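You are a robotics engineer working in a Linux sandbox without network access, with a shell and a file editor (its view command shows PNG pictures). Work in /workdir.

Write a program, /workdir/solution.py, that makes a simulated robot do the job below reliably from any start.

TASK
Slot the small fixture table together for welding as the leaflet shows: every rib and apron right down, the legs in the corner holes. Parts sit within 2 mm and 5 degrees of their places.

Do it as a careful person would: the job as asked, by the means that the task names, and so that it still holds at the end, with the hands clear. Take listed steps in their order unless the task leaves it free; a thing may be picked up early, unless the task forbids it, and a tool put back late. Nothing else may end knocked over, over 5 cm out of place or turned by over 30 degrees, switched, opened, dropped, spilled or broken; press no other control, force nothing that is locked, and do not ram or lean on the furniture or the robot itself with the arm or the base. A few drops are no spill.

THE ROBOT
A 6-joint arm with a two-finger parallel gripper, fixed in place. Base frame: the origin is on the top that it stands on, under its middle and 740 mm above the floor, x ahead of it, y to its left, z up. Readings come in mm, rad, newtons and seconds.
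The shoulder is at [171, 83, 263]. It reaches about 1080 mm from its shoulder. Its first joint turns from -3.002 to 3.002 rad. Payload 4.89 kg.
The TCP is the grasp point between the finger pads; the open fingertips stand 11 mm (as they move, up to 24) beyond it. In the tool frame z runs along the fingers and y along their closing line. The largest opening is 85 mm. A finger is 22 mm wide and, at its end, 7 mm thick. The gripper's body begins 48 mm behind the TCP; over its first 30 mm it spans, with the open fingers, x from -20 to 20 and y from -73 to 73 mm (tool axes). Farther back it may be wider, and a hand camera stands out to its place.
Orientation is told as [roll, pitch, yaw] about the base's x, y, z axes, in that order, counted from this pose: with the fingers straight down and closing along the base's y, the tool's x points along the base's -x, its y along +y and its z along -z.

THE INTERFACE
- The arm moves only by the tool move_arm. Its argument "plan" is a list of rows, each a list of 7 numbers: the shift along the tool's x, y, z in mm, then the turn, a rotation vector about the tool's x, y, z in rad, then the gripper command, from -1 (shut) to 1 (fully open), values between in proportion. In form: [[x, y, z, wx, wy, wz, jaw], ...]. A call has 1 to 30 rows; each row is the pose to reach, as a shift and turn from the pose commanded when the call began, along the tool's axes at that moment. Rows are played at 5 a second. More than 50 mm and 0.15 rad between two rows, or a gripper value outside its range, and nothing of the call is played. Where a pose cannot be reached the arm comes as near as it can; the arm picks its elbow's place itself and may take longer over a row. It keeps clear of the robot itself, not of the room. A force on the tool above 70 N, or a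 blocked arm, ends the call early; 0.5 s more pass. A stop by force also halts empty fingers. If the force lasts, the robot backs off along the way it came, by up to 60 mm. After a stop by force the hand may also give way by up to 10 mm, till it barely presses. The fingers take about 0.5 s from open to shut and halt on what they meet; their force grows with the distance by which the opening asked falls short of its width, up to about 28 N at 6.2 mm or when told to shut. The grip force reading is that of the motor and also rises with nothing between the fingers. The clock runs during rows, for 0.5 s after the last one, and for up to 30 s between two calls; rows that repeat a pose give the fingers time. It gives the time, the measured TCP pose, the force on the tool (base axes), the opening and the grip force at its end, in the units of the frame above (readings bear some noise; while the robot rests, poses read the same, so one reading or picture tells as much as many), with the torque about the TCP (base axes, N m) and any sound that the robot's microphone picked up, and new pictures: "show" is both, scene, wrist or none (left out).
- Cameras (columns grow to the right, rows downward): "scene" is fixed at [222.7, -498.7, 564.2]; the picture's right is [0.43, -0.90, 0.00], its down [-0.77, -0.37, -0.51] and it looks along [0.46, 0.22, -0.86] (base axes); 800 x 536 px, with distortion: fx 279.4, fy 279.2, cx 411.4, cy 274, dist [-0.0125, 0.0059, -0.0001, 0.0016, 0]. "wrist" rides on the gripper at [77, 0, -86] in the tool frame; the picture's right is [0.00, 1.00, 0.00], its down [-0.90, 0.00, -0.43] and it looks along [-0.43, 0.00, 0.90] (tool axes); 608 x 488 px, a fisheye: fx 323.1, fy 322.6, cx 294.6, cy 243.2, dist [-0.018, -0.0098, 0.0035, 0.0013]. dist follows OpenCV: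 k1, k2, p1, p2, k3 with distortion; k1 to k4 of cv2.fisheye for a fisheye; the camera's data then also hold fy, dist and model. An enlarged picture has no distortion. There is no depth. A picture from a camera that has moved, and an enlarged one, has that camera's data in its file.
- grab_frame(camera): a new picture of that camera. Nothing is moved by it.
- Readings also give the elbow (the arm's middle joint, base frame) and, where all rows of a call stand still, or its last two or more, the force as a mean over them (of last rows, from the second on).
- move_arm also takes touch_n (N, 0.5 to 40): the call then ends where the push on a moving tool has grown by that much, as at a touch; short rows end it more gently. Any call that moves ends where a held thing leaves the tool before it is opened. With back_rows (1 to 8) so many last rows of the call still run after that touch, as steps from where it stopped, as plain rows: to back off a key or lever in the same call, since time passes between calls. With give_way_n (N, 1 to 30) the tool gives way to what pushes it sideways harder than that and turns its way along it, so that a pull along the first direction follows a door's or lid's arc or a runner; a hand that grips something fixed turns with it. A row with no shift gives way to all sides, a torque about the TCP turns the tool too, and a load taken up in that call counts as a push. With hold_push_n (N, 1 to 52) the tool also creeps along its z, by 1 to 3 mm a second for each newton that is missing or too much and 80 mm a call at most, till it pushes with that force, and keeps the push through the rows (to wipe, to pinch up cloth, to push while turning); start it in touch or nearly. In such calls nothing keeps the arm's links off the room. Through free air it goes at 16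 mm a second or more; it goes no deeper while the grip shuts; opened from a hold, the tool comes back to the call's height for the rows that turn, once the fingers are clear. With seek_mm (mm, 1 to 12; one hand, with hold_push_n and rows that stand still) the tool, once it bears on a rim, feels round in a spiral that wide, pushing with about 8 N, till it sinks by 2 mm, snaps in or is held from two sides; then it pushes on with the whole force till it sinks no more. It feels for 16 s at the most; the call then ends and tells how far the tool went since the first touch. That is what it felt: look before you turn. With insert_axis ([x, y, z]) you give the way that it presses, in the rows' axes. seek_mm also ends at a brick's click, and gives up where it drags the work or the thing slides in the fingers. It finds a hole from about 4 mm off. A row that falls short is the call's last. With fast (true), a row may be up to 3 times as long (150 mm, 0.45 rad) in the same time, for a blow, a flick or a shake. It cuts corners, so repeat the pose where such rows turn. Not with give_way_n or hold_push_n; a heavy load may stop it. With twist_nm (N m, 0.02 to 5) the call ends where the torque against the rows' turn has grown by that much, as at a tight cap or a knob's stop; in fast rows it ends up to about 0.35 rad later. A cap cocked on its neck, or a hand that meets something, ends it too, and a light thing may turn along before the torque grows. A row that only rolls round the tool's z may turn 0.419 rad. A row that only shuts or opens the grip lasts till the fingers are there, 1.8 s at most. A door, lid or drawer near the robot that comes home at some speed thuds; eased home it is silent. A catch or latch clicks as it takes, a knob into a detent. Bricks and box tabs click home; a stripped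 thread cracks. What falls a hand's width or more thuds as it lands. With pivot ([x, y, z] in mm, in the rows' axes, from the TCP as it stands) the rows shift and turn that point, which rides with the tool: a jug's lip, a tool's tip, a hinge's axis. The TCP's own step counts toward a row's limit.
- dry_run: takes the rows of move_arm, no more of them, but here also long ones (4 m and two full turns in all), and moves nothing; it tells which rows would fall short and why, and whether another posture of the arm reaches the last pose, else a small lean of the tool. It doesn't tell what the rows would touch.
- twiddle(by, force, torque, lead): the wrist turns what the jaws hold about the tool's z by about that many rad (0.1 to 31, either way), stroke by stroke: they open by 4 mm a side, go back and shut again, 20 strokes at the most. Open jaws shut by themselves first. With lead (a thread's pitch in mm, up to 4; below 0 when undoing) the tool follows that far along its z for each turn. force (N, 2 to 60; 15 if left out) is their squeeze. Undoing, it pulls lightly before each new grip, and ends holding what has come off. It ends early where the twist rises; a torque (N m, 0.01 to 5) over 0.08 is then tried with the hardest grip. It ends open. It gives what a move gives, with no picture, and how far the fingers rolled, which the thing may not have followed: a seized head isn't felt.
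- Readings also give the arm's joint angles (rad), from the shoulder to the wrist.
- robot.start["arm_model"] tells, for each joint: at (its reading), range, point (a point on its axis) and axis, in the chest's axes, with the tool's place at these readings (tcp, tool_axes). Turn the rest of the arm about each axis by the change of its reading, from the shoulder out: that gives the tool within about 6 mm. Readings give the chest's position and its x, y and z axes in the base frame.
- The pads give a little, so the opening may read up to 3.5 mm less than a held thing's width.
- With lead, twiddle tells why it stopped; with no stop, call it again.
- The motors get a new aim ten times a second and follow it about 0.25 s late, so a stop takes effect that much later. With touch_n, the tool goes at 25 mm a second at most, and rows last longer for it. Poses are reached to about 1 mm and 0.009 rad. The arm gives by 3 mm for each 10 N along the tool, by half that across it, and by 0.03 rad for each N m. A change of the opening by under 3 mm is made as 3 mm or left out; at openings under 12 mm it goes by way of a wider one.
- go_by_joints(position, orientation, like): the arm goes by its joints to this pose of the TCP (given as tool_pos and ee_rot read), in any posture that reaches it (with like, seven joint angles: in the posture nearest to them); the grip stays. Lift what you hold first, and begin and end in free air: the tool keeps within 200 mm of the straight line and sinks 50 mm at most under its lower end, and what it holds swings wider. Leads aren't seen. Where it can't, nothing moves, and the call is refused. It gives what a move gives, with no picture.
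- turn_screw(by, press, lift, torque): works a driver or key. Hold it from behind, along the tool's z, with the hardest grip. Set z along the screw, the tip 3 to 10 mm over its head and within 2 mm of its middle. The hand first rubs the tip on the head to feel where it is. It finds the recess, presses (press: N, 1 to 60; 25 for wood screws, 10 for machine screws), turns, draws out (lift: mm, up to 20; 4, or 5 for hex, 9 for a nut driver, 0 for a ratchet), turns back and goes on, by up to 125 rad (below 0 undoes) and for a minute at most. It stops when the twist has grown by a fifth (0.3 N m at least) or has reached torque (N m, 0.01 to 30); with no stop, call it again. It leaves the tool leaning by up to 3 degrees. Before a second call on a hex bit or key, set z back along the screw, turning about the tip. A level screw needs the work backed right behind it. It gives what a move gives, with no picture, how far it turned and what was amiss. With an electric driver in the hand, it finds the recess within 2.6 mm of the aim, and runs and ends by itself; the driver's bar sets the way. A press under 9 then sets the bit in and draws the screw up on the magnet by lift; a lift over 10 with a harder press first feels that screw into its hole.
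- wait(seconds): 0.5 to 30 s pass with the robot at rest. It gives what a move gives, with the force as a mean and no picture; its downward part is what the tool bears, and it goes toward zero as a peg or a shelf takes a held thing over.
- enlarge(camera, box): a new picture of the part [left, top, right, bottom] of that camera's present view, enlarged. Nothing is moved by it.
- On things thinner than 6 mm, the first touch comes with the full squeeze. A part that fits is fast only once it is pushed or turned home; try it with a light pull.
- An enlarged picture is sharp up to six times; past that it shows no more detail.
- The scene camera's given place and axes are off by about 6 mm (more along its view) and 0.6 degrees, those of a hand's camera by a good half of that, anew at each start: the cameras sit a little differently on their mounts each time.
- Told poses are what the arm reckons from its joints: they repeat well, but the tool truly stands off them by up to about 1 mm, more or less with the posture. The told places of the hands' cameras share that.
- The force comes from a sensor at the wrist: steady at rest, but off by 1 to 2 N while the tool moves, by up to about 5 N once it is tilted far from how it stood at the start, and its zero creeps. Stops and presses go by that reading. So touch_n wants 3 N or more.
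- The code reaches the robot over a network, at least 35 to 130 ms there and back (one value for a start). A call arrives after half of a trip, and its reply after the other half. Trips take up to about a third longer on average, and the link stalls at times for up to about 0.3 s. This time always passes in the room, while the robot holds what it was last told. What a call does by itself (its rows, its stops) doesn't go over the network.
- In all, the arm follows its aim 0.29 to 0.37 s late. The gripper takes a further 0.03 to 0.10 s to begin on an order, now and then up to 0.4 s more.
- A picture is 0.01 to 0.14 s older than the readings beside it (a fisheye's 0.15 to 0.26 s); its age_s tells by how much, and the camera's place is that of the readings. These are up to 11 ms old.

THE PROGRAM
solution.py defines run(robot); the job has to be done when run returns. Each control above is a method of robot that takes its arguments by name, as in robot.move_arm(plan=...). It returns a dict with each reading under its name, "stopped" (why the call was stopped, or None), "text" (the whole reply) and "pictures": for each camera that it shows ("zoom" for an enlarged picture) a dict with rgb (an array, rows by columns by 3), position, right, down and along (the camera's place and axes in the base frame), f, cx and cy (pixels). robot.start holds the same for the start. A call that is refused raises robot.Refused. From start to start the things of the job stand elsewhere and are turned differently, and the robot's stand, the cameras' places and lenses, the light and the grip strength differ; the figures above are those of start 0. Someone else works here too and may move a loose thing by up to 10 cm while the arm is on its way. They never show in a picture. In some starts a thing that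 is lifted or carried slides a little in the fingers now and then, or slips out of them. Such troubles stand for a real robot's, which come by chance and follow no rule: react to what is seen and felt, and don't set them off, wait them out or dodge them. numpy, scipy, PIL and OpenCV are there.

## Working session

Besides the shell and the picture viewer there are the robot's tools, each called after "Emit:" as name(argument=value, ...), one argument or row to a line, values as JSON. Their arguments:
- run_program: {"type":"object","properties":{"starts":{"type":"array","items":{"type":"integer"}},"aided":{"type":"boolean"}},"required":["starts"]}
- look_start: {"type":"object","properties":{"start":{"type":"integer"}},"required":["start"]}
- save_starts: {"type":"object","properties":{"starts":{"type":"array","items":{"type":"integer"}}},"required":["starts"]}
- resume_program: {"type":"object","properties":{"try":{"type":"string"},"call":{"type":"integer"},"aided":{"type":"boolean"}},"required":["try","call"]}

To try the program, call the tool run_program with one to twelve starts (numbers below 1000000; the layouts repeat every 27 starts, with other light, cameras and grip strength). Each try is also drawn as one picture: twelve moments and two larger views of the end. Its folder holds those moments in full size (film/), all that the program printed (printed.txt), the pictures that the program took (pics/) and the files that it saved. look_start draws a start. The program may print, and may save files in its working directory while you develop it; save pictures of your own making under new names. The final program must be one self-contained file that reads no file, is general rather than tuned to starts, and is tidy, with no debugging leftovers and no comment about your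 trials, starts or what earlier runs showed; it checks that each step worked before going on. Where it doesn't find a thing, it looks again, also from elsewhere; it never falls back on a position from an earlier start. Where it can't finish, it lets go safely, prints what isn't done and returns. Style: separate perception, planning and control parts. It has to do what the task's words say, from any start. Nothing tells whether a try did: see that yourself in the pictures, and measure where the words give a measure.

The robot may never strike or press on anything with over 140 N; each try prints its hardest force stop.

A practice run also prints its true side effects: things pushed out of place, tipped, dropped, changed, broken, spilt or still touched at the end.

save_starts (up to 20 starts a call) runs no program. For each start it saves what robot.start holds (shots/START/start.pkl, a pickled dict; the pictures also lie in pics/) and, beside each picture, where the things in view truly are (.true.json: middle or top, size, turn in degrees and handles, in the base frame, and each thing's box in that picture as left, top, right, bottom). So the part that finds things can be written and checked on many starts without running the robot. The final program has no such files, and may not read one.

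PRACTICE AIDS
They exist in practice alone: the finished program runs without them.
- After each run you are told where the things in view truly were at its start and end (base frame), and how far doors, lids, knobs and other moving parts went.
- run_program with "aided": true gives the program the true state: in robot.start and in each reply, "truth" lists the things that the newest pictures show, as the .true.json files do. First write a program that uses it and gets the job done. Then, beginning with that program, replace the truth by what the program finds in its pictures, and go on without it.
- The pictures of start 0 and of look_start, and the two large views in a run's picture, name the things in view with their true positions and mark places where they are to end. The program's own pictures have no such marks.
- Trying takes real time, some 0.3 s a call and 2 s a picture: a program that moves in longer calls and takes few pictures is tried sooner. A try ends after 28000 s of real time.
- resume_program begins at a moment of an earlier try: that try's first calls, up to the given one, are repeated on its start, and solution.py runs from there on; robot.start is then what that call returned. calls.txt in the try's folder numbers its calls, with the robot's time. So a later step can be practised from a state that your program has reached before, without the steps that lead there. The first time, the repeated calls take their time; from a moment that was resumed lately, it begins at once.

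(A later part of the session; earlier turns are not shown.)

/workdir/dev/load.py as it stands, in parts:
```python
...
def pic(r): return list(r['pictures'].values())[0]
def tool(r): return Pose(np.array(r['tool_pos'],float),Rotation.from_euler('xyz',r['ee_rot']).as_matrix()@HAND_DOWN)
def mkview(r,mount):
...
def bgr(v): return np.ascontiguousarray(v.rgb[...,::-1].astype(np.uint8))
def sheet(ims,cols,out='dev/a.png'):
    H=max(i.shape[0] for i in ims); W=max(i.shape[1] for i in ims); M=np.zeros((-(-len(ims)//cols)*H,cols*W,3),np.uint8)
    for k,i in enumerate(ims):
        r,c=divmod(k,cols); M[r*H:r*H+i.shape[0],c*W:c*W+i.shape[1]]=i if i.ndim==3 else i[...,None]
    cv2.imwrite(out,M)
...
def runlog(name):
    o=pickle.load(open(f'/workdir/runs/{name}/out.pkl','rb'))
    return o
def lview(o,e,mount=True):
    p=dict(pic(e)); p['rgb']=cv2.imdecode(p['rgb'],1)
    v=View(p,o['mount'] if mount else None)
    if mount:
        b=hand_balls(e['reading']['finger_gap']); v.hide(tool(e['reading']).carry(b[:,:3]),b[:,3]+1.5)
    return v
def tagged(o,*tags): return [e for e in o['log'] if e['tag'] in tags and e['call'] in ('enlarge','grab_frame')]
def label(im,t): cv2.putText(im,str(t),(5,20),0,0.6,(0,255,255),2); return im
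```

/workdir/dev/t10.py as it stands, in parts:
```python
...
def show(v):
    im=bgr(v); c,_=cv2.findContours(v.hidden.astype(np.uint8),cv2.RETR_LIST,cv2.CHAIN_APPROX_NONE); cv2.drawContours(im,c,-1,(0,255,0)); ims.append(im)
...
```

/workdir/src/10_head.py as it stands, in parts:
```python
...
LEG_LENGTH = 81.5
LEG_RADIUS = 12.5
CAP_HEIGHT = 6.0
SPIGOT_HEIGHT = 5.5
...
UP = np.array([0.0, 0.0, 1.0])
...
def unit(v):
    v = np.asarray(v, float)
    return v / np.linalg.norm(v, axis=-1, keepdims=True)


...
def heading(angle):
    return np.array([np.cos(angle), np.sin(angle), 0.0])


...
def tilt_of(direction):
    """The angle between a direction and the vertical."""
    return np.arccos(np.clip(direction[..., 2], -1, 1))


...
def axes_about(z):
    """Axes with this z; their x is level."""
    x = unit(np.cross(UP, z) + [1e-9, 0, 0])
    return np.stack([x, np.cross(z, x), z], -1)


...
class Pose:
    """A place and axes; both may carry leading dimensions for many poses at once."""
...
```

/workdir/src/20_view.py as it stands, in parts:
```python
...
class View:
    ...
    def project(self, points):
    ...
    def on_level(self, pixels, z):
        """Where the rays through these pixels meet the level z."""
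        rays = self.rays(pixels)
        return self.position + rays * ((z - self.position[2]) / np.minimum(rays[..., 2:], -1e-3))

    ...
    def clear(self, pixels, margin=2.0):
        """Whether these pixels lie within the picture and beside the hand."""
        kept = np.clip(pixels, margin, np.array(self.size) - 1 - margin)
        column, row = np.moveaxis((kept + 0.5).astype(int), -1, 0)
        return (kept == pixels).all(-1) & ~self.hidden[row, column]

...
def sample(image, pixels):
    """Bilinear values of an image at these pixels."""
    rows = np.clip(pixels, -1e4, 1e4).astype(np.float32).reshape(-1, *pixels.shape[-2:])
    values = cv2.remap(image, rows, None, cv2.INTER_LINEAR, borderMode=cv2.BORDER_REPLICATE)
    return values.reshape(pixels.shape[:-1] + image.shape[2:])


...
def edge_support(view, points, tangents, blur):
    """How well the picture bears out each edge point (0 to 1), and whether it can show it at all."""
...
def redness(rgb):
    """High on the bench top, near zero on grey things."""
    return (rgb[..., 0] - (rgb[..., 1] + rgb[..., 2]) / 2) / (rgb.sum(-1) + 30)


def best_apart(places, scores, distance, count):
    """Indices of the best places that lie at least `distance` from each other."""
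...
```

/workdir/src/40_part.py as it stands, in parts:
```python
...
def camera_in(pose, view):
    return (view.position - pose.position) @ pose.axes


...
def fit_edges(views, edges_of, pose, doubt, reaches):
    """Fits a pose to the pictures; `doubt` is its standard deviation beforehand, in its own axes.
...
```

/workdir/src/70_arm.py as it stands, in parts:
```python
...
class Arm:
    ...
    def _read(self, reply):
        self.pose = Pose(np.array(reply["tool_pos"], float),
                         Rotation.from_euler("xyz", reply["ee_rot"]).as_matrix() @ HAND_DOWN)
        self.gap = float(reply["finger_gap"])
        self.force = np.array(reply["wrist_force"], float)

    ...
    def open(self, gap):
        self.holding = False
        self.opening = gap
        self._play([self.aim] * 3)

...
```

View /workdir/dev/a.png

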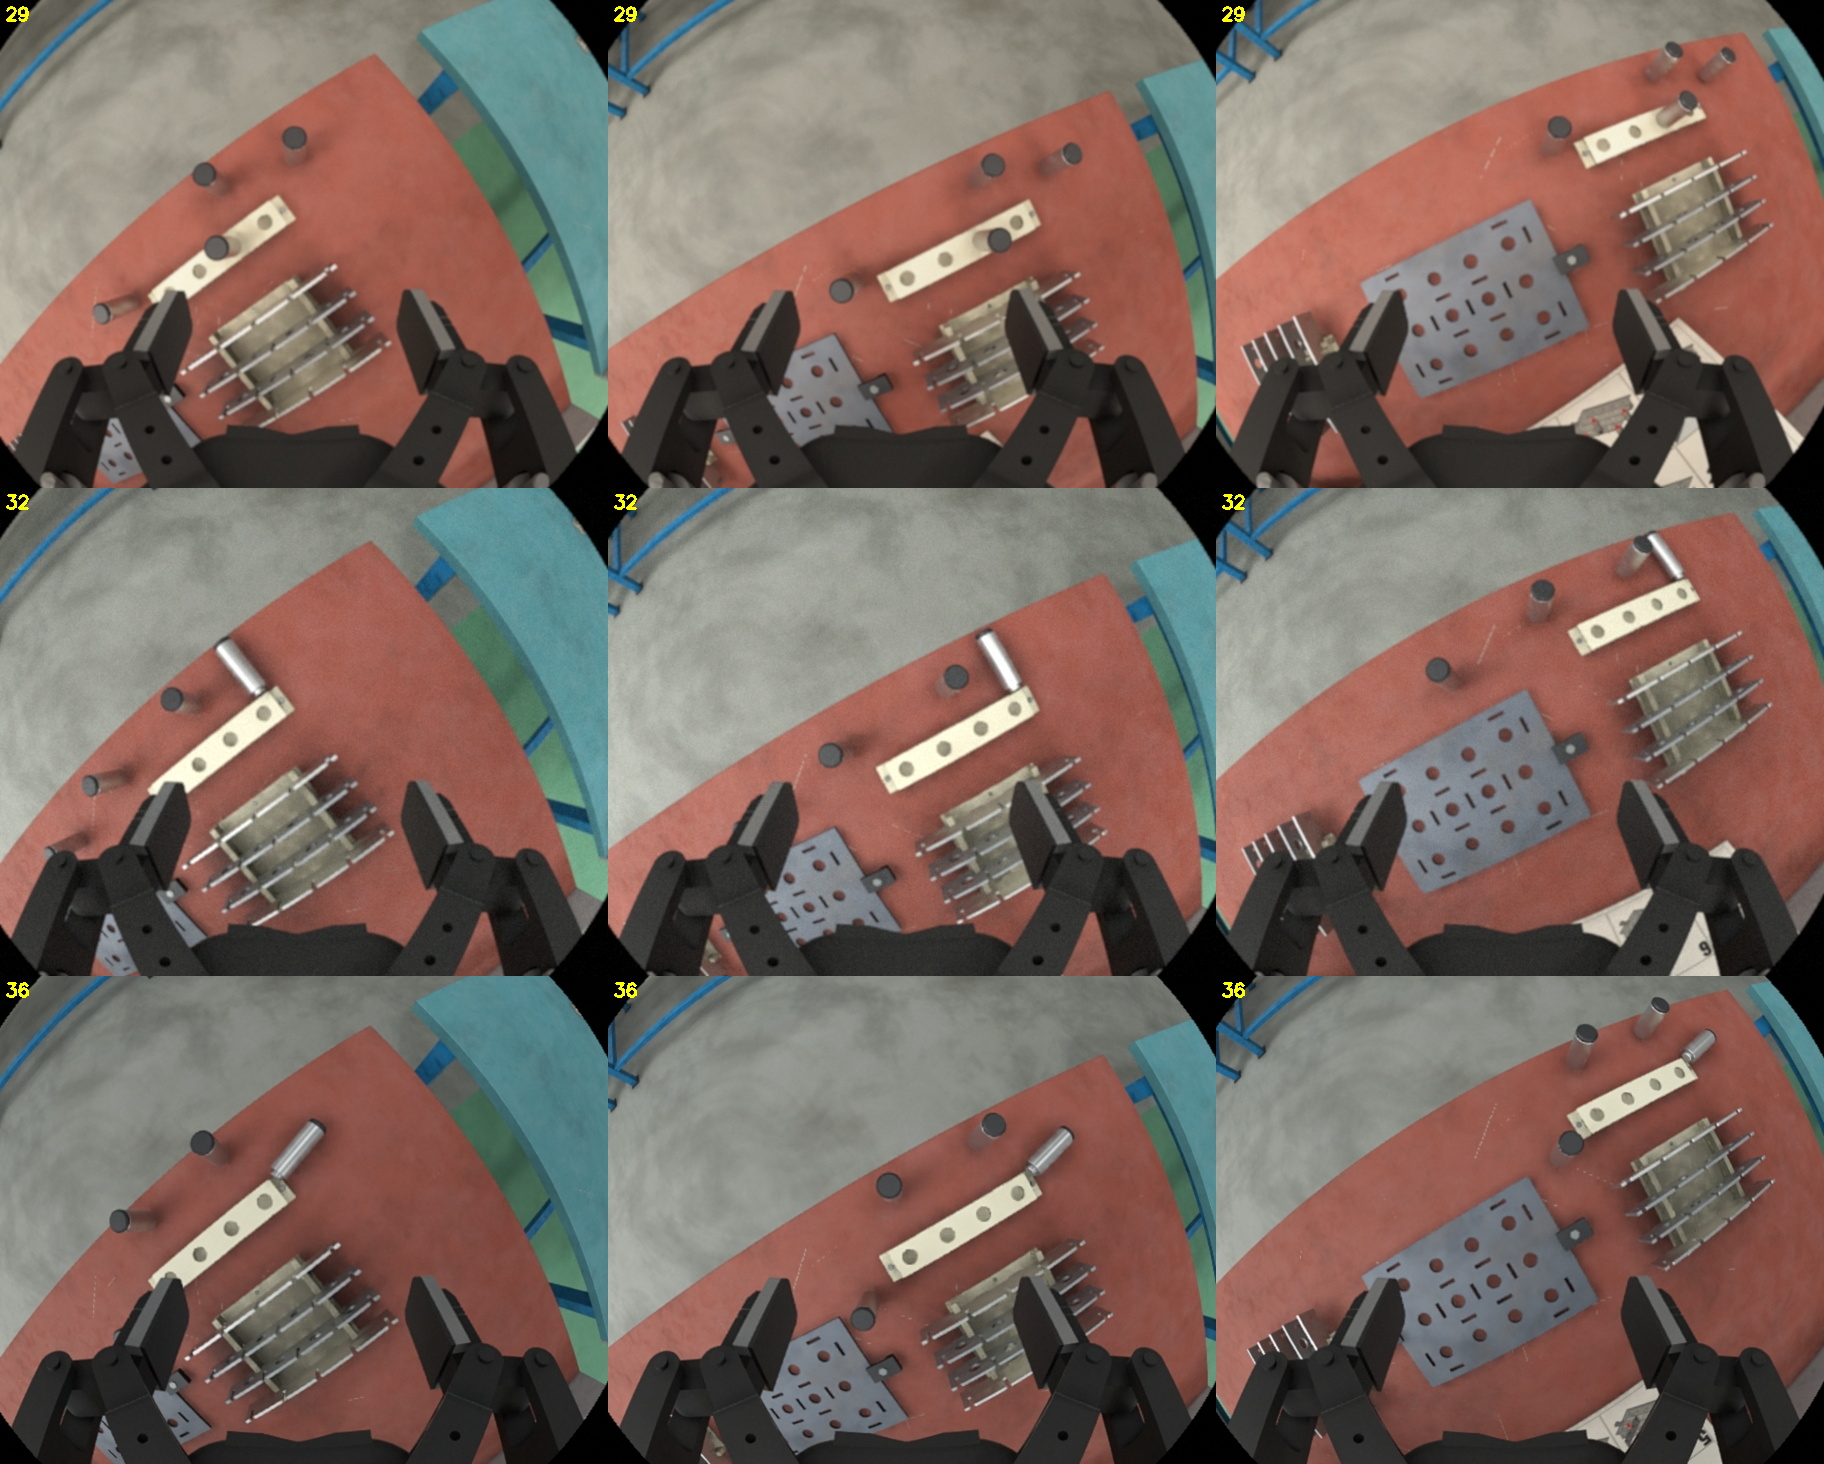

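```bash
cd /workdir; cat > dev/t16.py <<'EOF'
exec(open('dev/load.py').read())
ims=[]
for s in (29,32,36,43,46):
    o=runlog(f'010_start{s}')
    for e in (tagged(o,'leg')+tagged(o,'leghover'))[:12][::1][:6]+tagged(o,'leghover')[:1]:
        v=lview(o,e); ims.append(label(cv2.resize(bgr(v),(260,260),interpolation=cv2.INTER_AREA),s))
    print(v.size)
sheet(ims,7)
EOF
python dev/t16.py
```

```text
(608, 608)
(608, 608)
(608, 608)
(608, 608)
(608, 608)
```

View /workdir/dev/a.png

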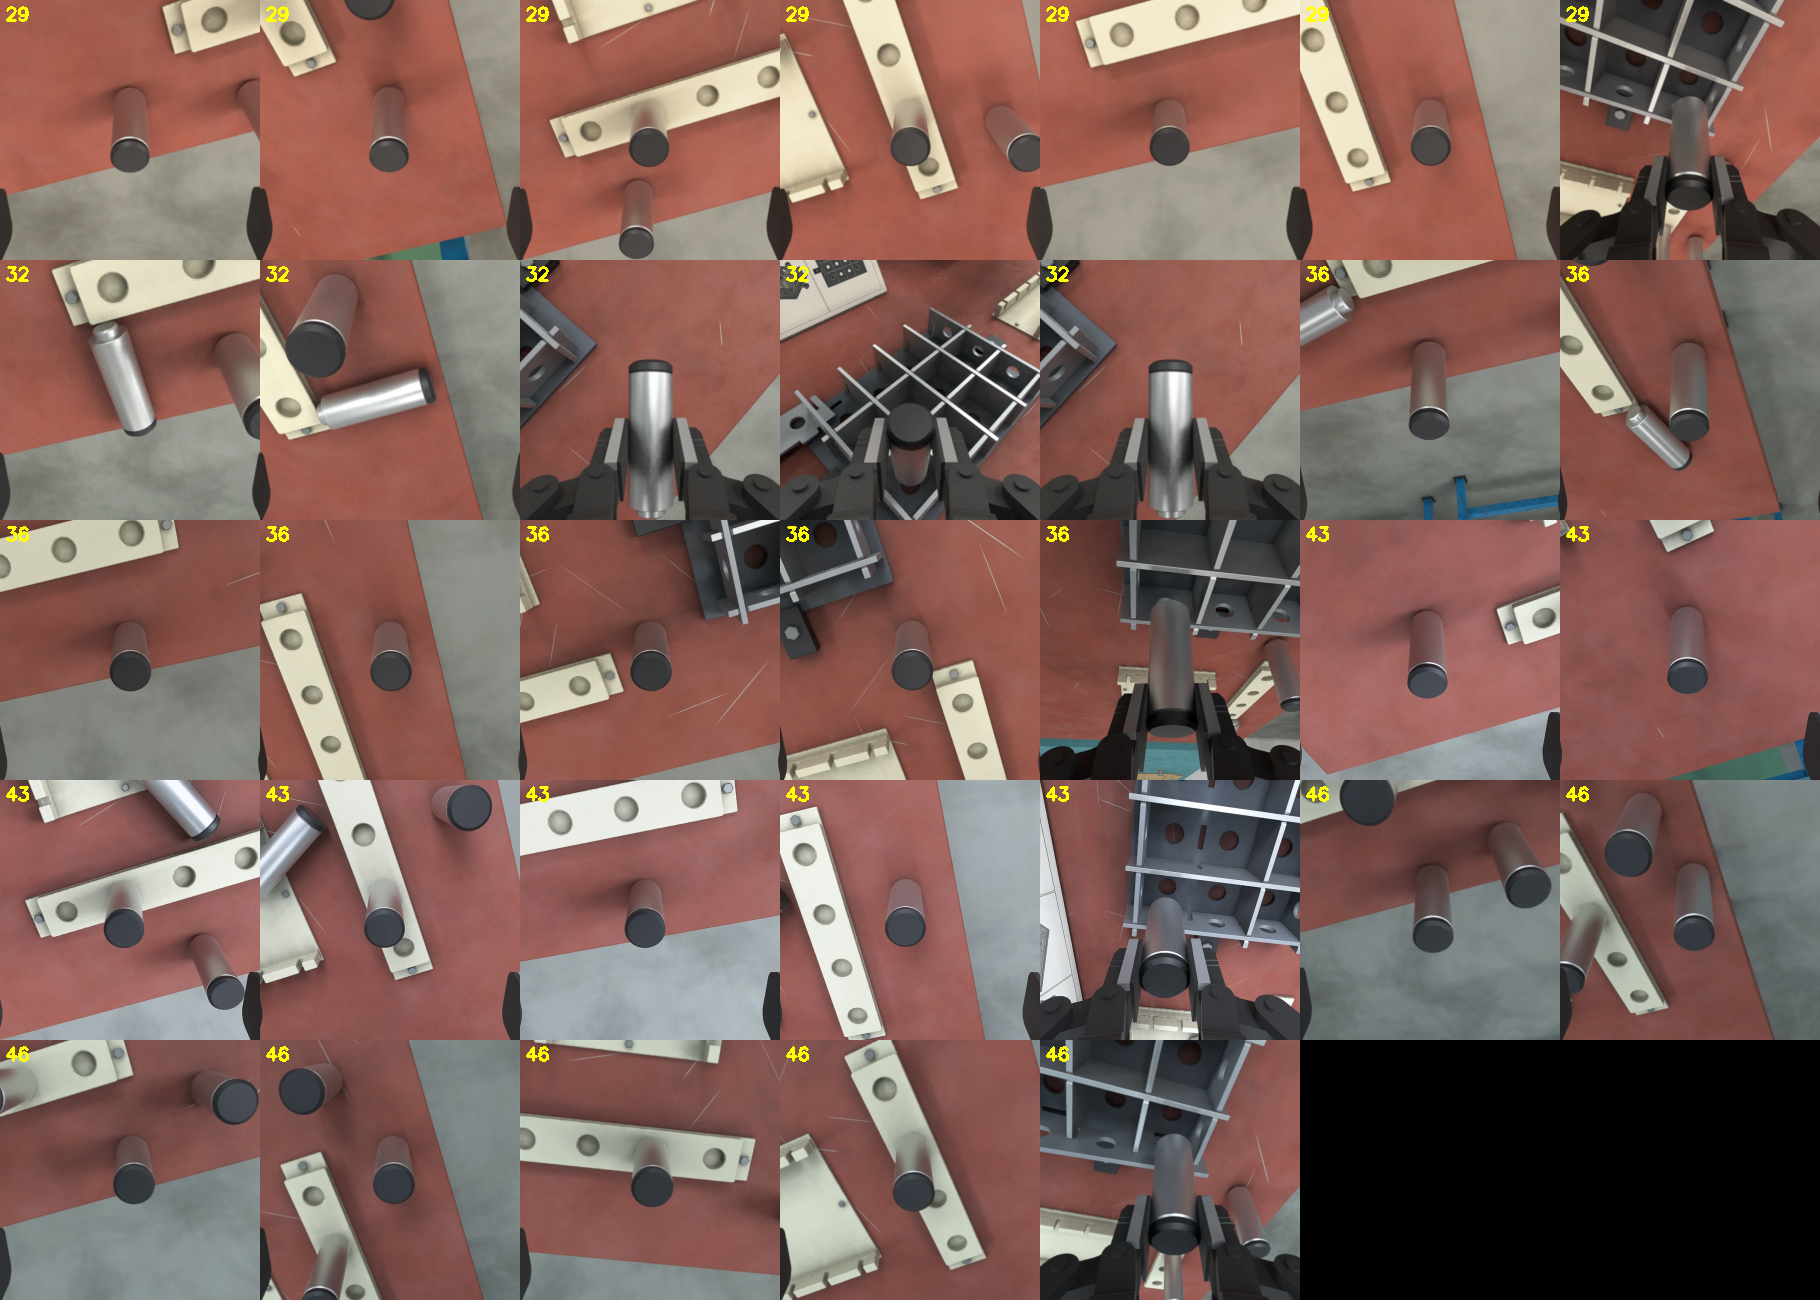

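```bash
cd /workdir; cat > src/50_leg.py <<'EOF'
# ======================================================================================
# Perception: legs
# ======================================================================================

def darkness(view):
    """Near 1 on things as black as a leg's cap, near 0 on the bench, steel and the floor."""
    if "darkness" not in view.cache:
        red = redness(view.rgb)
        bench = (red > 0.12) & ~view.hidden
        level = np.median(view.rgb[bench, 0]) if bench.mean() > 0.03 else 1.4 * np.median(view.rgb[~view.hidden])
        black = np.clip((0.75 - view.rgb.max(-1) / level) / 0.25, 0, 1) * np.clip((0.13 - red) / 0.08, 0, 1)
        view.cache["darkness"] = (black * ~view.hidden).astype(np.float32)
    return view.cache["darkness"]


class LegSight:
    """Legs with these cap places and axes, as they show from a camera."""

    def __init__(self, caps, axes, camera):
        self.caps, self.axes = caps[:, None], axes[:, None]
        sight = camera - self.caps
        self.above = (sight * self.axes).sum(-1, keepdims=True)
        across = sight - self.above * self.axes
        self.aside = np.linalg.norm(across, axis=-1, keepdims=True) + 1e-6
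        self.near = across / self.aside
        self.side = np.cross(self.axes, self.near)

    def ring(self, depth, radius, angles):
        """Points and tangents round the leg, `depth` below the cap's top; angle 0 faces the camera."""
        cos, sin = np.cos(angles)[..., None], np.sin(angles)[..., None]
        middle = self.caps - np.asarray(depth, float)[..., None] * self.axes
        return middle + radius * (cos * self.near + sin * self.side), cos * self.side - sin * self.near

    def edges(self, count):
        """Points and tangents of the cap's rim, its seam, both flanks and the foot, and which of them show."""
        arc = np.linspace(-1.3, 1.3, count)
        grazing = np.arccos(np.minimum(LEG_RADIUS / self.aside[..., 0], 1))
        depths = np.linspace(CAP_HEIGHT + 3, LEG_LENGTH - SPIGOT_HEIGHT - 4, count)
        rim = self.ring(1.3, LEG_RADIUS - 0.2, arc + np.pi * (self.above[..., 0] > 0))
        seam = self.ring(np.where(grazing > 0, CAP_HEIGHT, 1.3), LEG_RADIUS - 0.2, arc)
        flanks = [(self.ring(depths, LEG_RADIUS, sign * grazing + 0 * arc)[0], self.axes + 0 * rim[1])
                  for sign in (-1, 1)]
        foot = self.ring(LEG_LENGTH - SPIGOT_HEIGHT, LEG_RADIUS, arc)
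        points, tangents = (np.concatenate(group, 1) for group in zip(rim, seam, *flanks, foot))
        shows = (np.arange(5 * count) < 2 * count) | (self.aside[..., 0] > 2 * LEG_RADIUS)
        return points, tangents, shows

    def blackness(self, view):
        """How much blacker the cap is than what lies round it, and whether that can be seen."""
        arc = np.linspace(-1.0, 1.0, 4)
        far = arc + np.pi * (self.above[..., 0] > 0)
        band = self.ring(3.3, LEG_RADIUS, arc)[0]
        cap = np.concatenate([band, np.where(self.above > 0.3 * self.aside, self.ring(0, 9.5, far)[0], band)], 1)
        beyond = self.ring(-3.0, LEG_RADIUS + 3.5, far)[0]
        body = self.ring(CAP_HEIGHT + 7, LEG_RADIUS + 3, arc)[0]
        beside = [self.ring(3.0, LEG_RADIUS + 4.5, sign * (np.pi / 2 + 0.3 * arc))[0] for sign in (-1, 1)]
        inside = view.project(cap)
        around = sample(darkness(view), view.project(np.concatenate([beyond, body, *beside], 1)))
        around = around.reshape(len(cap), 4, -1).mean(2)
        contrast = sample(darkness(view), inside).mean(1) - (around.max(1) + around.mean(1)) / 2
        return contrast, view.clear(inside).mean(1) > 0.7


def leg_support(views, caps, axes, blur=1.0):
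    """How well the pictures bear out a leg at each of these places (0 to 1)."""
    total, count = np.zeros(len(caps)), np.zeros(len(caps))
    for view in views:
        sight = LegSight(caps, axes, view.position)
        points, tangents, shows = sight.edges(6)
        support, seen = edge_support(view, points, tangents, blur)
        found, visible = ((values * shows).reshape(len(caps), 5, -1).sum(2) for values in (support, seen))
        edges = np.exp((visible * np.log(0.1 + found / np.maximum(visible, 1))).sum(1) / np.maximum(visible.sum(1), 1))
        black, in_view = sight.blackness(view)
        total += in_view * np.log(edges * np.clip(black, 0.04, 0.6) / 0.6) / 2
        count += in_view
    return np.exp(total / np.maximum(count, 1)) * np.minimum(count / min(len(views), 2), 1) ** 2


def black_spots(view):
    """A map of black spots of a cap's size, and the pixels of its peaks."""
    size = view.focal[0] * 4.0 / view.position[2]
    soft = [cv2.GaussianBlur(darkness(view), (0, 0), size * k) for k in (0.5, 1.8, 4.5)]
    spot = np.maximum(soft[0] - soft[1], 1.5 * (soft[1] - soft[2]))
    rows, columns = np.nonzero((spot == ndimage.maximum_filter(spot, int(6 * size))) & (spot > 0.12))
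    return cv2.dilate(np.clip(spot, 0, 0.7), np.ones((3, 3))), np.column_stack([columns, rows])


def cap_candidates(views, heights, wanted, count):
    """Wanted places at these heights where the rays to black spots in several pictures meet."""
    maps, peaks = zip(*map(black_spots, views))
    places = np.concatenate([view.on_level(pixels, z) for view, pixels in zip(views, peaks) for z in heights])
    places = places[wanted(places)]
    if not len(places):
        return places
    pixels = [view.project(places) for view in views]
    seen = np.array([view.clear(p) for view, p in zip(views, pixels)])
    values = np.array([sample(spots, p) for spots, p in zip(maps, pixels)])
    scores = (np.sqrt(values) * seen).sum(0) / np.maximum(seen.sum(0), 2)
    return places[best_apart(places, scores, 14, count)]


def sunk(caps, axes):
    """How far these legs would reach below the bench top."""
    rim = LEG_RADIUS * np.hypot(axes[..., 0], axes[..., 1])
    return np.maximum(rim - np.minimum(caps[..., 2], caps[..., 2] - axes[..., 2] * LEG_LENGTH), 0)


def climb_leg(views, cap, axes, freedom, step=3.0):
    """The best-supported leg near this cap place, starting from the best of these axes.

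    `freedom` scales the search for the cap's place (first row) and for the foot against it.
    """
    caps = cap + 2 * axes * freedom[0]
    for size, move in zip(np.geomspace(step, 0.4, 7), np.random.default_rng(0).normal(size=(7, 80, 2, 3))):
        blur = 1.0 if size < 1.5 else 1.6
        best = np.argmax(leg_support(views, caps, axes, blur) - 0.01 * sunk(caps, axes))
        move[0] = 0
        caps = caps[best] + size * move[:, 0] * freedom[0]
        axes = unit(axes[best] + 2 * size / LEG_LENGTH * move[:, 1] * freedom[1])
    support = leg_support(views, caps, axes) - 0.01 * sunk(caps, axes)
    best = np.argmax(support)
    return Pose(caps[best], axes_about(axes[best])), support[best]


def directions(tilts):
    return np.array([np.sin(tilt) * heading(angle) + np.cos(tilt) * UP for tilt in tilts
                     for angle in np.linspace(0, 2 * np.pi, 1 + int(48 * np.sin(tilt)), endpoint=False)])


def find_legs(views, wanted, count=8):
    """Likely legs among the wanted places, the surest first, each with its support."""
    level, free = (1, 1, 0), (1, 1, 1)
    postures = [((LEG_LENGTH, LEG_LENGTH + SPIGOT_HEIGHT), [0], (free, (0, 0, 0)), 1.0),
                ((LEG_RADIUS,), [np.pi / 2], (level, level), 1.0),
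                (np.arange(12, 135, 4), np.arange(0.26, 2.4, 0.13), (free, free), 0.85)]
    found = []
    for heights, tilts, freedom, likelihood in postures:
        for cap in cap_candidates(views, heights, wanted, count * (1 + len(tilts) // 10)):
            leg, support = climb_leg(views, cap, directions(tilts), np.array(freedom))
            found.append((leg, support * likelihood))
    caps = np.array([leg.position for leg, _ in found]).reshape(-1, 3)
    return [found[i] for i in best_apart(caps, [support for _, support in found], 20, count)]


def fit_leg(views, leg, shift, tilt, reaches=(3, 2)):
    def edges(pose, view):
        points, tangents, shows = LegSight(np.zeros((1, 3)), UP[None], camera_in(pose, view)).edges(14)
        return points[shows], tangents[shows]

    return fit_edges(views, edges, leg, (*np.broadcast_to(shift, 3), tilt, tilt, 1e-6), reaches)
EOF
cat > dev/t17.py <<'EOF'
exec(open('dev/load.py').read())
for s in (29,30,32,34,36,37,43,44,46,47):
    o=runlog(f'010_start{s}'); E=tagged(o,'survey'); V=[lview(o,e) for e in E]
    T={str(t['centre']):t for e in E for t in e['truth'] if t['name']=='table leg'}
    pl=o['plate'][0]; t0=time.time()
    F=find_legs(V,lambda p:(p[:,0]>150)&(p[:,0]<pl[0]+230)&(p[:,1]>-1100)&(p[:,1]<50))
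    out=[]
    for leg,sc in F:
        mid=leg.position-40.75*leg.axes[:,2]; d,t=min(((np.linalg.norm(mid-t['centre']),t) for t in T.values()),key=lambda x:x[0])
        tl=np.degrees(tilt_of(leg.axes[:,2]))
        out.append('%.2f %s'%(sc,'[%.0f t%.0f/%d]'%(d,tl,t['tilt']) if d<15 else '(%.0f,%.0f,%.0f t%.0f)'%(*leg.position,tl)))
    print(s,len(T),'%.0fs'%(time.time()-t0),' '.join(out[:7]))
EOF
python dev/t17.py
```

```text
29 4 3s 0.69 [3 t0/0] 0.59 [2 t0/0] 0.56 [2 t0/0] 0.55 [4 t0/0] 0.46 (313,-162,52 t60) 0.41 (333,-516,12 t90) 0.39 (381,-297,15 t101)
30 4 3s 0.73 [1 t0/0] 0.73 [1 t0/0] 0.73 [2 t0/0] 0.55 (400,-136,35 t80) 0.48 (257,-578,12 t90) 0.44 (331,-373,12 t90) 0.43 (341,-487,89 t0)
32 4 3s 0.64 [3 t0/0] 0.62 [2 t0/0] 0.60 [2 t0/0] 0.50 (333,-325,12 t90) 0.47 (333,-570,12 t90) 0.45 (338,-469,104 t82) 0.45 (306,-473,12 t90)
34 4 3s 0.74 [2 t0/0] 0.73 [2 t0/0] 0.72 [3 t0/0] 0.67 [2 t0/0] 0.53 (373,-86,12 t90) 0.51 (333,-323,12 t90) 0.48 (375,-100,51 t90)
36 4 3s 0.70 [3 t0/0] 0.70 [2 t0/0] 0.69 [3 t0/0] 0.45 (333,-617,12 t90) 0.45 (333,-378,12 t90) 0.44 (332,-358,12 t90) 0.42 (411,-419,12 t90)
37 4 3s 0.82 [2 t0/0] 0.64 [3 t0/0] 0.59 [2 t0/0] 0.57 [4 t0/0] 0.43 (334,-354,12 t90) 0.43 (153,-557,70 t82) 0.41 (326,-260,46 t66)
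43 4 3s 0.85 [2 t0/0] 0.75 [2 t0/0] 0.73 [2 t0/0] 0.72 [1 t0/0] 0.52 (400,-38,34 t91) 0.51 (217,-18,108 t112) 0.48 (373,-154,12 t90)
44 4 3s 0.74 [2 t0/0] 0.74 [1 t0/0] 0.71 [2 t0/0] 0.70 [1 t0/0] 0.49 (370,-36,12 t90) 0.45 (374,-167,12 t90) 0.45 (330,-518,12 t90)
46 4 3s 0.72 [4 t0/0] 0.58 [2 t0/0] 0.55 [3 t0/0] 0.55 [2 t0/0] 0.48 (237,-186,12 t90) 0.47 (256,-524,12 t90) 0.44 (262,-535,54 t82)
47 4 3s 0.77 [3 t0/0] 0.74 [1 t0/0] 0.73 [1 t0/0] 0.45 (410,-474,12 t90) 0.45 (331,-517,12 t90) 0.43 (259,-330,12 t90) 0.43 (464,-555,71 t67)
```

```bash
cd /workdir; cat > dev/t18.py <<'EOF'
exec(open('dev/load.py').read())
ims=[]
for s in (30,47,32,36):
    o=runlog(f'010_start{s}'); E=tagged(o,'survey'); V=[lview(o,e) for e in E]
    T={str(t['centre']):t for e in E for t in e['truth'] if t['name']=='table leg'}
    for t in T.values():
        a=UP if t['tilt']==0 else heading(np.radians(t['yaw']+90))
        if t['tilt'] and (a[0]<-.5 or a[1]>.5): a=-a
        cap=np.array(t['centre'])+40.75*a
        leg,sc=climb_leg(V,cap-2*a,a[None],np.array([(1,1,1),(0,0,0)]),1.5)
        if sc<0.55:
            print(s,cap,t['tilt'],round(sc,2),[round(leg_support([v],leg.position[None],a[None])[0],2) for v in V])
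            for v in V[:4]:
                p=v.project(cap-20*a).astype(int); im=np.pad(bgr(v),((60,60),(60,60),(0,0))); dk=np.pad(darkness(v),60)
                p=np.clip(p,0,np.array(v.size)-1)
                ims.append(cv2.resize(np.hstack([im[p[1]+10:p[1]+110,p[0]+10:p[0]+110],np.dstack([dk[p[1]+10:p[1]+110,p[0]+10:p[0]+110]*255]*3).astype(np.uint8)]),None,fx=2,fy=2,interpolation=cv2.INTER_CUBIC))
sheet(ims,4)
EOF
python dev/t18.py
```

```text
32 [ 541.7438 -845.2888   12.    ] 90 0.54 [np.float64(0.7), np.float64(0.64), np.float64(0.38), np.float64(0.49), np.float64(0.0)]
```

View /workdir/dev/a.png

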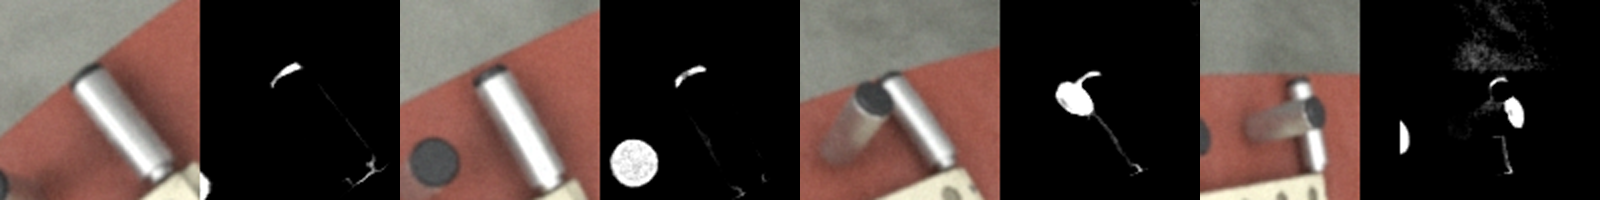

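```bash
cd /workdir; python - <<'EOF'
s=open('src/50_leg.py').read()
a=s.index('def cap_candidates'); b=s.index('def fit_leg')
new='''def cap_candidates(views, heights, wanted, count):
    """Wanted places at these heights where the rays to black spots in several pictures meet."""
    maps, peaks = zip(*map(black_spots, views))
    places = np.concatenate([view.on_level(pixels, z) for view, pixels in zip(views, peaks) for z in heights])
    places = places[wanted(places)]
    if not len(places):
        return places
    pixels = [view.project(places) for view in views]
    seen = np.array([view.clear(p) for view, p in zip(views, pixels)])
    values = np.array([sample(spots, p) for spots, p in zip(maps, pixels)])
    scores = (np.sqrt(values) * seen).sum(0) / np.maximum(seen.sum(0), 2)
    return places[best_apart(places, scores, 8, count)]


def sunk(caps, axes):
    """How far these legs would reach below the bench top."""
    rim = LEG_RADIUS * np.hypot(axes[..., 0], axes[..., 1])
    return np.maximum(rim - np.minimum(caps[..., 2], caps[..., 2] - axes[..., 2] * LEG_LENGTH), 0)


def climb_leg(views, cap, axis, freedom):
    """The best-supported leg near this one, and its support.

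    `freedom` scales the search for the cap's place (first row) and for the axis (second row).
    """
    for size, move in zip(np.geomspace(3.0, 0.4, 8), np.random.default_rng(0).normal(size=(8, 80, 2, 3))):
        move[0] = 0
        caps = cap + size * move[:, 0] * freedom[0]
        axes = unit(axis + 2 * size / LEG_LENGTH * move[:, 1] * freedom[1])
        support = leg_support(views, caps, axes, 1.0 if size < 1.5 else 2.0) - 0.01 * sunk(caps, axes)
        cap, axis = caps[np.argmax(support)], axes[np.argmax(support)]
    return Pose(cap, axes_about(axis)), support.max()


def directions(tilts):
    return np.array([np.sin(tilt) * heading(angle) + np.cos(tilt) * UP for tilt in tilts
                     for angle in np.linspace(0, 2 * np.pi, 1 + int(48 * np.sin(tilt)), endpoint=False)])


def find_legs(views, wanted, count=8):
    """Likely legs among the wanted places, the surest first, each with its support."""
    level, free, fixed = (1, 1, 0), (1, 1, 1), (0, 0, 0)
    standing = cap_candidates(views, (LEG_LENGTH, LEG_LENGTH + SPIGOT_HEIGHT), wanted, 20 * count)
    lying = cap_candidates(views, (12, 16, 20, 24), wanted, 15 * count) * level + LEG_RADIUS * UP
    leaning = cap_candidates(views, np.arange(12, 135, 4), wanted, 5 * count)
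    found = []
    for caps, tilts, freedom, likelihood in ((standing, [0], (free, fixed), 1.0),
                                             (lying, [np.pi / 2], (level, level), 1.0),
                                             (leaning, np.arange(0.2, 2.3, 0.16), (free, free), 0.88)):
        if not len(caps):
            continue
        axes = np.tile(directions(tilts), (len(caps), 1))
        caps = np.repeat(caps, len(axes) // len(caps), 0) + 2 * axes * freedom[0]
        support = leg_support(views, caps, axes, 2.0) - 0.01 * sunk(caps, axes)
        for i in best_apart(caps, support, 8, 2 * count):
            leg, best = climb_leg(views, caps[i], axes[i], np.array(freedom))
            found.append((leg, best * likelihood))
    caps = np.array([leg.position for leg, _ in found]).reshape(-1, 3)
    return [found[i] for i in best_apart(caps, [support for _, support in found], 20, count)]


'''
open('src/50_leg.py','w').write(s[:a]+new+s[b:])
EOF
python dev/t17.py
```

```text
29 4 5s 0.69 [3 t0/0] 0.59 [2 t0/0] 0.57 [8 t12/0] 0.56 [2 t0/0] 0.48 (324,-161,49 t71) 0.47 (277,-144,12 t90) 0.41 (332,-516,12 t90)
30 4 5s 0.73 [1 t0/0] 0.73 [1 t0/0] 0.73 [2 t0/0] 0.71 [2 t0/0] 0.58 (406,-136,38 t80) 0.50 (252,-136,22 t93) 0.48 (257,-578,12 t90)
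32 4 5s 0.65 [3 t0/0] 0.62 [2 t0/0] 0.60 [2 t0/0] 0.54 [2 t90/90] 0.53 (323,-212,44 t68) 0.50 (339,-300,12 t90) 0.50 (333,-325,12 t90)
34 4 5s 0.74 [2 t0/0] 0.73 [2 t0/0] 0.72 [3 t0/0] 0.67 [2 t0/0] 0.54 (373,-86,12 t90) 0.53 (371,-93,37 t86) 0.47 (255,-192,12 t90)
36 4 5s 0.70 [2 t0/0] 0.70 [3 t0/0] 0.69 [3 t0/0] 0.63 [2 t90/90] 0.55 (401,-134,32 t84) 0.53 (333,-345,12 t90) 0.45 (333,-617,12 t90)
37 4 5s 0.82 [2 t0/0] 0.64 [3 t0/0] 0.59 [2 t0/0] 0.58 [4 t0/0] 0.48 (152,-554,81 t48) 0.48 (333,-346,12 t90) 0.43 (326,-260,46 t65)
43 4 4s 0.85 [3 t0/0] 0.75 [2 t0/0] 0.73 [2 t0/0] 0.72 [1 t0/0] 0.54 (400,-39,35 t92) 0.53 (212,-12,98 t114) 0.53 (372,-39,12 t90)
44 4 4s 0.74 [1 t0/0] 0.74 [1 t0/0] 0.71 [2 t0/0] 0.70 [1 t0/0] 0.49 (370,-36,12 t90) 0.46 (259,-323,12 t90) 0.45 (331,-519,12 t90)
46 4 4s 0.72 [4 t0/0] 0.58 [2 t0/0] 0.55 [3 t0/0] 0.55 [2 t0/0] 0.52 (272,-243,48 t67) 0.50 (325,-269,33 t91) 0.49 (282,-398,12 t90)
47 4 5s 0.77 [3 t0/0] 0.73 [2 t0/0] 0.73 [1 t0/0] 0.72 [2 t0/0] 0.57 (274,-182,12 t90) 0.54 (257,-146,12 t90) 0.52 (288,-167,78 t103)
```

```bash
cd /workdir; cat > dev/t19.py <<'EOF'
exec(open('dev/load.py').read())
for s in (29,30,32,34,36,37,43,44,46,47):
    o=runlog(f'010_start{s}'); E=tagged(o,'leg'); out=[]
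    groups=[]
    for e in E:
        if groups and e['n']-groups[-1][-1]['n']<=3: groups[-1].append(e)
        else: groups.append([e])
    for g in groups:
        V=[lview(o,e) for e in g]
        c=V[0].on_level(np.array(V[0].size)/2,50); T=[t for e in g for t in e['truth'] if t['name']=='table leg']
        t=min(T,key=lambda t:np.linalg.norm(V[0].project(t['centre'])-np.array(V[0].size)/2))
        t0=time.time(); F=find_legs(V,lambda p:np.linalg.norm(p-t['centre'],axis=-1)<60,2)
        leg,sc=F[0]; tl0=tilt_of(leg.axes[:,2])
        leg,sh=fit_leg(V,leg,2,0.05,(5,3,2)); mid=leg.position-40.75*leg.axes[:,2]
        out.append('%d %.2f %.2f %s t%.0f>%.1f/%d |'%(len(V),sc,sh,(mid-t['centre']).round(1),np.degrees(tl0),np.degrees(tilt_of(leg.axes[:,2])),t['tilt']))
    neg=[]
    for tag in ('cal','rack','final'):
        V=[lview(o,e) for e in tagged(o,tag)]
        for VV in ([V[:2]] if tag!='rack' else [V[:1]]):
            F=find_legs(VV,lambda p:p[:,2]>0,2)
            if F: neg.append('%.2f %.2f'%(F[0][1],fit_leg(VV,F[0][0],2,0.05,(5,3,2))[1]))
    print(s,*out,'NEG',neg)
EOF
python dev/t19.py
```

```text
29 2 0.76 0.66 [0.8 0.8 0.6] t0>0.1/0 | 2 0.75 0.80 [1.4 0.6 0.4] t0>0.1/0 | 2 0.80 0.87 [0.6 0.5 0.2] t0>0.1/0 | 2 0.80 0.90 [ 0.7  0.7 -0.2] t0>0.1/0 | NEG ['0.64 0.47', '0.52 0.31', '0.53 0.30']
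30 2 0.81 0.87 [-1.3  0.1  0. ] t0>0.1/0 | 2 0.82 0.86 [-0.9  0.2  0.2] t0>0.1/0 | 2 0.83 0.96 [-1.5  0.6  0.1] t0>0.1/0 | 2 0.82 0.96 [-0.6  0.6  0.4] t0>0.1/0 | NEG ['0.64 0.42', '0.48 0.29', '0.56 0.71']Traceback (most recent call last):
  File "/workdir/dev/t19.py", line 20, in <module>
    F=find_legs(VV,lambda p:p[:,2]>0,2)
  File "/workdir/src/50_leg.py", line 130, in find_legs
    standing = cap_candidates(views, (LEG_LENGTH, LEG_LENGTH + SPIGOT_HEIGHT), wanted, 20 * count)
  File "/workdir/src/50_leg.py", line 90, in cap_candidates
    maps, peaks = zip(*map(black_spots, views))
    ^^^^^^^^^^^
ValueError: not enough values to unpack (expected 2, got 0)
```

```bash
cd /workdir; sed -i "s/        V=\[lview(o,e) for e in tagged(o,tag)\]/        V=[lview(o,e) for e in tagged(o,tag)]\n        if not V: continue/" dev/t19.py; python dev/t19.py | tail -n +3
```

```text
32 2 0.79 0.83 [ 1.  -1.4 -0.1] t90>90.0/90 | NEG ['0.64 0.60', '0.56 0.36']
34 2 0.80 0.85 [ 1.1 -0.5 -0.2] t0>0.1/0 | 2 0.82 0.90 [ 1.6 -0.7 -0.4] t0>0.1/0 | 2 0.82 0.91 [ 2.  -0.4 -0.5] t0>0.1/0 | 2 0.82 0.97 [ 0.6 -0.2 -0.3] t0>0.1/0 | NEG ['0.63 0.48', '0.63 0.50', '0.58 0.71']
36 2 0.79 0.79 [ 0.1  1.2 -0.5] t0>0.1/0 | 2 0.83 0.97 [ 0.6  1.4 -0.4] t0>0.1/0 | 2 0.81 0.96 [ 0.4  1.2 -0.2] t0>0.1/0 | NEG ['0.63 0.49', '0.58 0.31', '0.48 0.36']
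37 2 0.77 0.75 [0.7 1.4 0.2] t0>0.6/0 | 2 0.78 0.74 [ 0.2  1.4 -0.4] t0>0.1/0 | 2 0.80 0.94 [0.6 1.3 0.2] t0>0.1/0 | 2 0.79 0.98 [0.8 0.6 0.3] t0>0.1/0 | NEG ['0.62 0.50', '0.61 0.34', '0.52 0.70']
43 2 0.81 0.82 [-0.3 -1.   0.1] t0>0.2/0 | 2 0.79 0.86 [-0.2 -1.4  0.6] t0>0.1/0 | 2 0.85 0.97 [-0.1 -1.1  0.1] t0>0.2/0 | 2 0.83 0.95 [-0.6 -1.3  0.3] t0>0.2/0 | NEG ['0.64 0.55', '0.64 0.82', '0.48 0.36']
44 2 0.80 0.85 [-0.8  0.2 -0.2] t0>0.1/0 | 2 0.82 0.96 [-1.6  0.2  0.2] t0>0.1/0 | 2 0.83 0.97 [-1.2  0.4  0.7] t0>0.1/0 | 2 0.84 0.99 [-1.6  0.3 -0.1] t0>0.0/0 | NEG ['0.67 0.49', '0.91 0.74', '0.56 0.74']
46 2 0.78 0.79 [ 0.7 -0.8 -0.5] t0>0.1/0 | 2 0.80 0.86 [ 0.4 -0.6 -0.1] t0>0.1/0 | 2 0.72 0.74 [ 0.6 -0.6  0.1] t0>0.4/0 | 2 0.79 0.81 [ 0.3 -0.7  0.1] t0>0.0/0 | NEG ['0.59 0.49', '0.55 0.30', '0.50 0.31']
47 2 0.81 0.79 [0.7 0.9 0.3] t0>0.1/0 | 2 0.83 0.96 [0.2 0.7 0.8] t0>0.1/0 | 2 0.88 0.96 [0.5 1.2 0.9] t0>0.1/0 | 2 0.83 0.96 [-0.2  1.   1. ] t0>0.1/0 | NEG ['0.66 0.40', '0.69 0.46', '0.58 0.70']
```

```bash
cd /workdir; python - <<'EOF'
exec(open('dev/load.py').read())
import re,collections
C=collections.Counter()
for s in (29,30,32,34,36,37,43,44,46,47):
    L=open(f'runs/010_start{s}/printed.txt').read().splitlines()
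    print(s,' '.join(m.group(1)+('/'+m.group(2) if m.group(1)!=m.group(2) else '') for l in L for m in [re.search(r' z (\S+) (\S+)',l)] if m))
    o=runlog(f'010_start{s}')
    for e in o['log']:
        if e['kw'].get('seek_mm'): C[re.sub(r'-?[\d.]+','#',str(e['stopped'])+' | '+[l for l in e['text'].splitlines()][0])[:330]]+=1
for k,v in C.items(): print(v,k)
o=runlog('010_start46')
for e in o['log'][153:160]:
    print(e['n'],e['call'],{k:v for k,v in e['kw'].items() if k!='plan'},e['reading']['tool_pos'],e['reading']['ee_rot'],e['reading']['wrist_force'],e['reading']['torque'])
print(o['log'][157]['text'])
EOF
```

```text
29 -0.2 -0.5 -0.2 -0.7 -1.0 -0.3 17.5/-1.0 21.8/4.0 -1.2 -0.1 -1.4 3.8/-0.7 -1.4
30 3.4/-0.9 5.0/-0.7 -0.8 4.8/-0.8 -1.6 -0.8 -0.6 -1.4 -0.5 1.3 5.9/-0.2 0.5 -0.1
32 -0.9 -0.5 -0.3 -1.4 7.6/4.8 -0.7 18.7/3.2 -0.9 0.2 5.2/-0.2
34 -0.7 -0.5 -0.7 7.3/5.5 -0.2 -0.5 -0.9 -0.9 -0.8 5.2/-0.4 1.2 0.6 4.2/-1.3
36 -0.5 4.9/-0.5 3.8/-1.1 -0.9 -1.2 -0.2 -0.8 -1.1 -1.1 0.7 5.9/0.4 0.8
37 -0.7 -0.4 -0.5 -0.6 -1.5 -0.6 -0.6 -1.5 -0.7 0.7 1.3 4.8/0.6 -2.5
43 -0.4 -0.6 4.3/-1.2 -1.6 -0.7 -0.6 -1.6 -1.2 0.1 3.8/-2.5 3.5/-2.4
44 -0.5 3.8/-1.4 -0.1 -0.6 -1.2 -1.2 -1.2 -0.3 -0.7 0.1 5.5/-0.0 1.0 1.2
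46 -0.2 3.6/-1.0 3.5/-1.7 4.8/-0.6 -0.6 -0.8 -0.4 18.3/11.8 11.8/-1.0 -0.7 3.7/-1.8 -3.0 0.8
47 -1.2 3.5/-1.0 4.0/-0.9 -1.1 -0.9 -0.5 -0.9 -0.3 -1.3 -1.1 0.2 -0.9 -0.0
17 stopped in row #: it sank and bears again, or is held from two sides; the commanded pose is now the measured one | time_s: #
13 None | time_s: #
154 enlarge {'camera': 'wrist', 'box': [175, 0, 415, 320]} [284.1, -651.3, 94.6] [-0.009, 0.167, -0.002] [-0.1, 0.0, -1.1] [-0.02, -0.06, 0.05]
155 move_arm {} [283.8, -650.4, 95.0] [-0.009, 0.167, -0.002] [-0.2, 0.4, -1.3] [-0.08, -0.08, 0.06]
156 move_arm {} [283.7, -650.3, 94.2] [-0.009, 0.167, -0.002] [0.1, 0.0, -1.3] [-0.04, -0.04, 0.04]
157 move_arm {} [283.7, -650.4, 94.2] [-0.009, 0.167, -0.002] [0.0, 0.1, -1.3] [-0.05, -0.06, 0.05]
158 move_arm {} [283.7, -650.3, 94.6] [-0.009, 0.167, -0.002] [0.0, 0.2, -1.3] [-0.06, -0.06, 0.04]
159 move_arm {'touch_n': 8} [283.7, -650.4, 66.8] [-0.009, 0.166, 0.007] [0.4, 0.5, -1.7] [-0.08, -0.08, 0.05]
160 move_arm {'hold_push_n': 12, 'insert_axis': [-0.1652386670552656, 0.00887616265917408, 0.9862136668320143], 'seek_mm': 2} [285.5, -649.5, 60.3] [-0.016, 0.174, 0.004] [0.3, -0.7, -1.6] [-0.05, -0.14, 0.01]
time_s: 313.1
tool_pos: [283.7, -650.3, 94.6]
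ee_rot: [-0.009, 0.167, -0.002]
wrist_force: [0.0, 0.2, -1.3]
torque: [-0.06, -0.06, 0.04]
finger_gap: 4.0
finger_force: 16.4
joint angles: [-1.377, 0.724, 0.0, 1.525, 2.225, 1.737, -1.374]
elbow: [120.9, -275.0, 581.1]
joints allow a turn about the tool's z of: [4.363, -1.571]
chest position: [0.0, -0.0, 263.0]
chest axes: [[1.0, 0.0, 0.0], [0.0, 1.0, 0.0], [0.0, 0.0, 1.0]]
```

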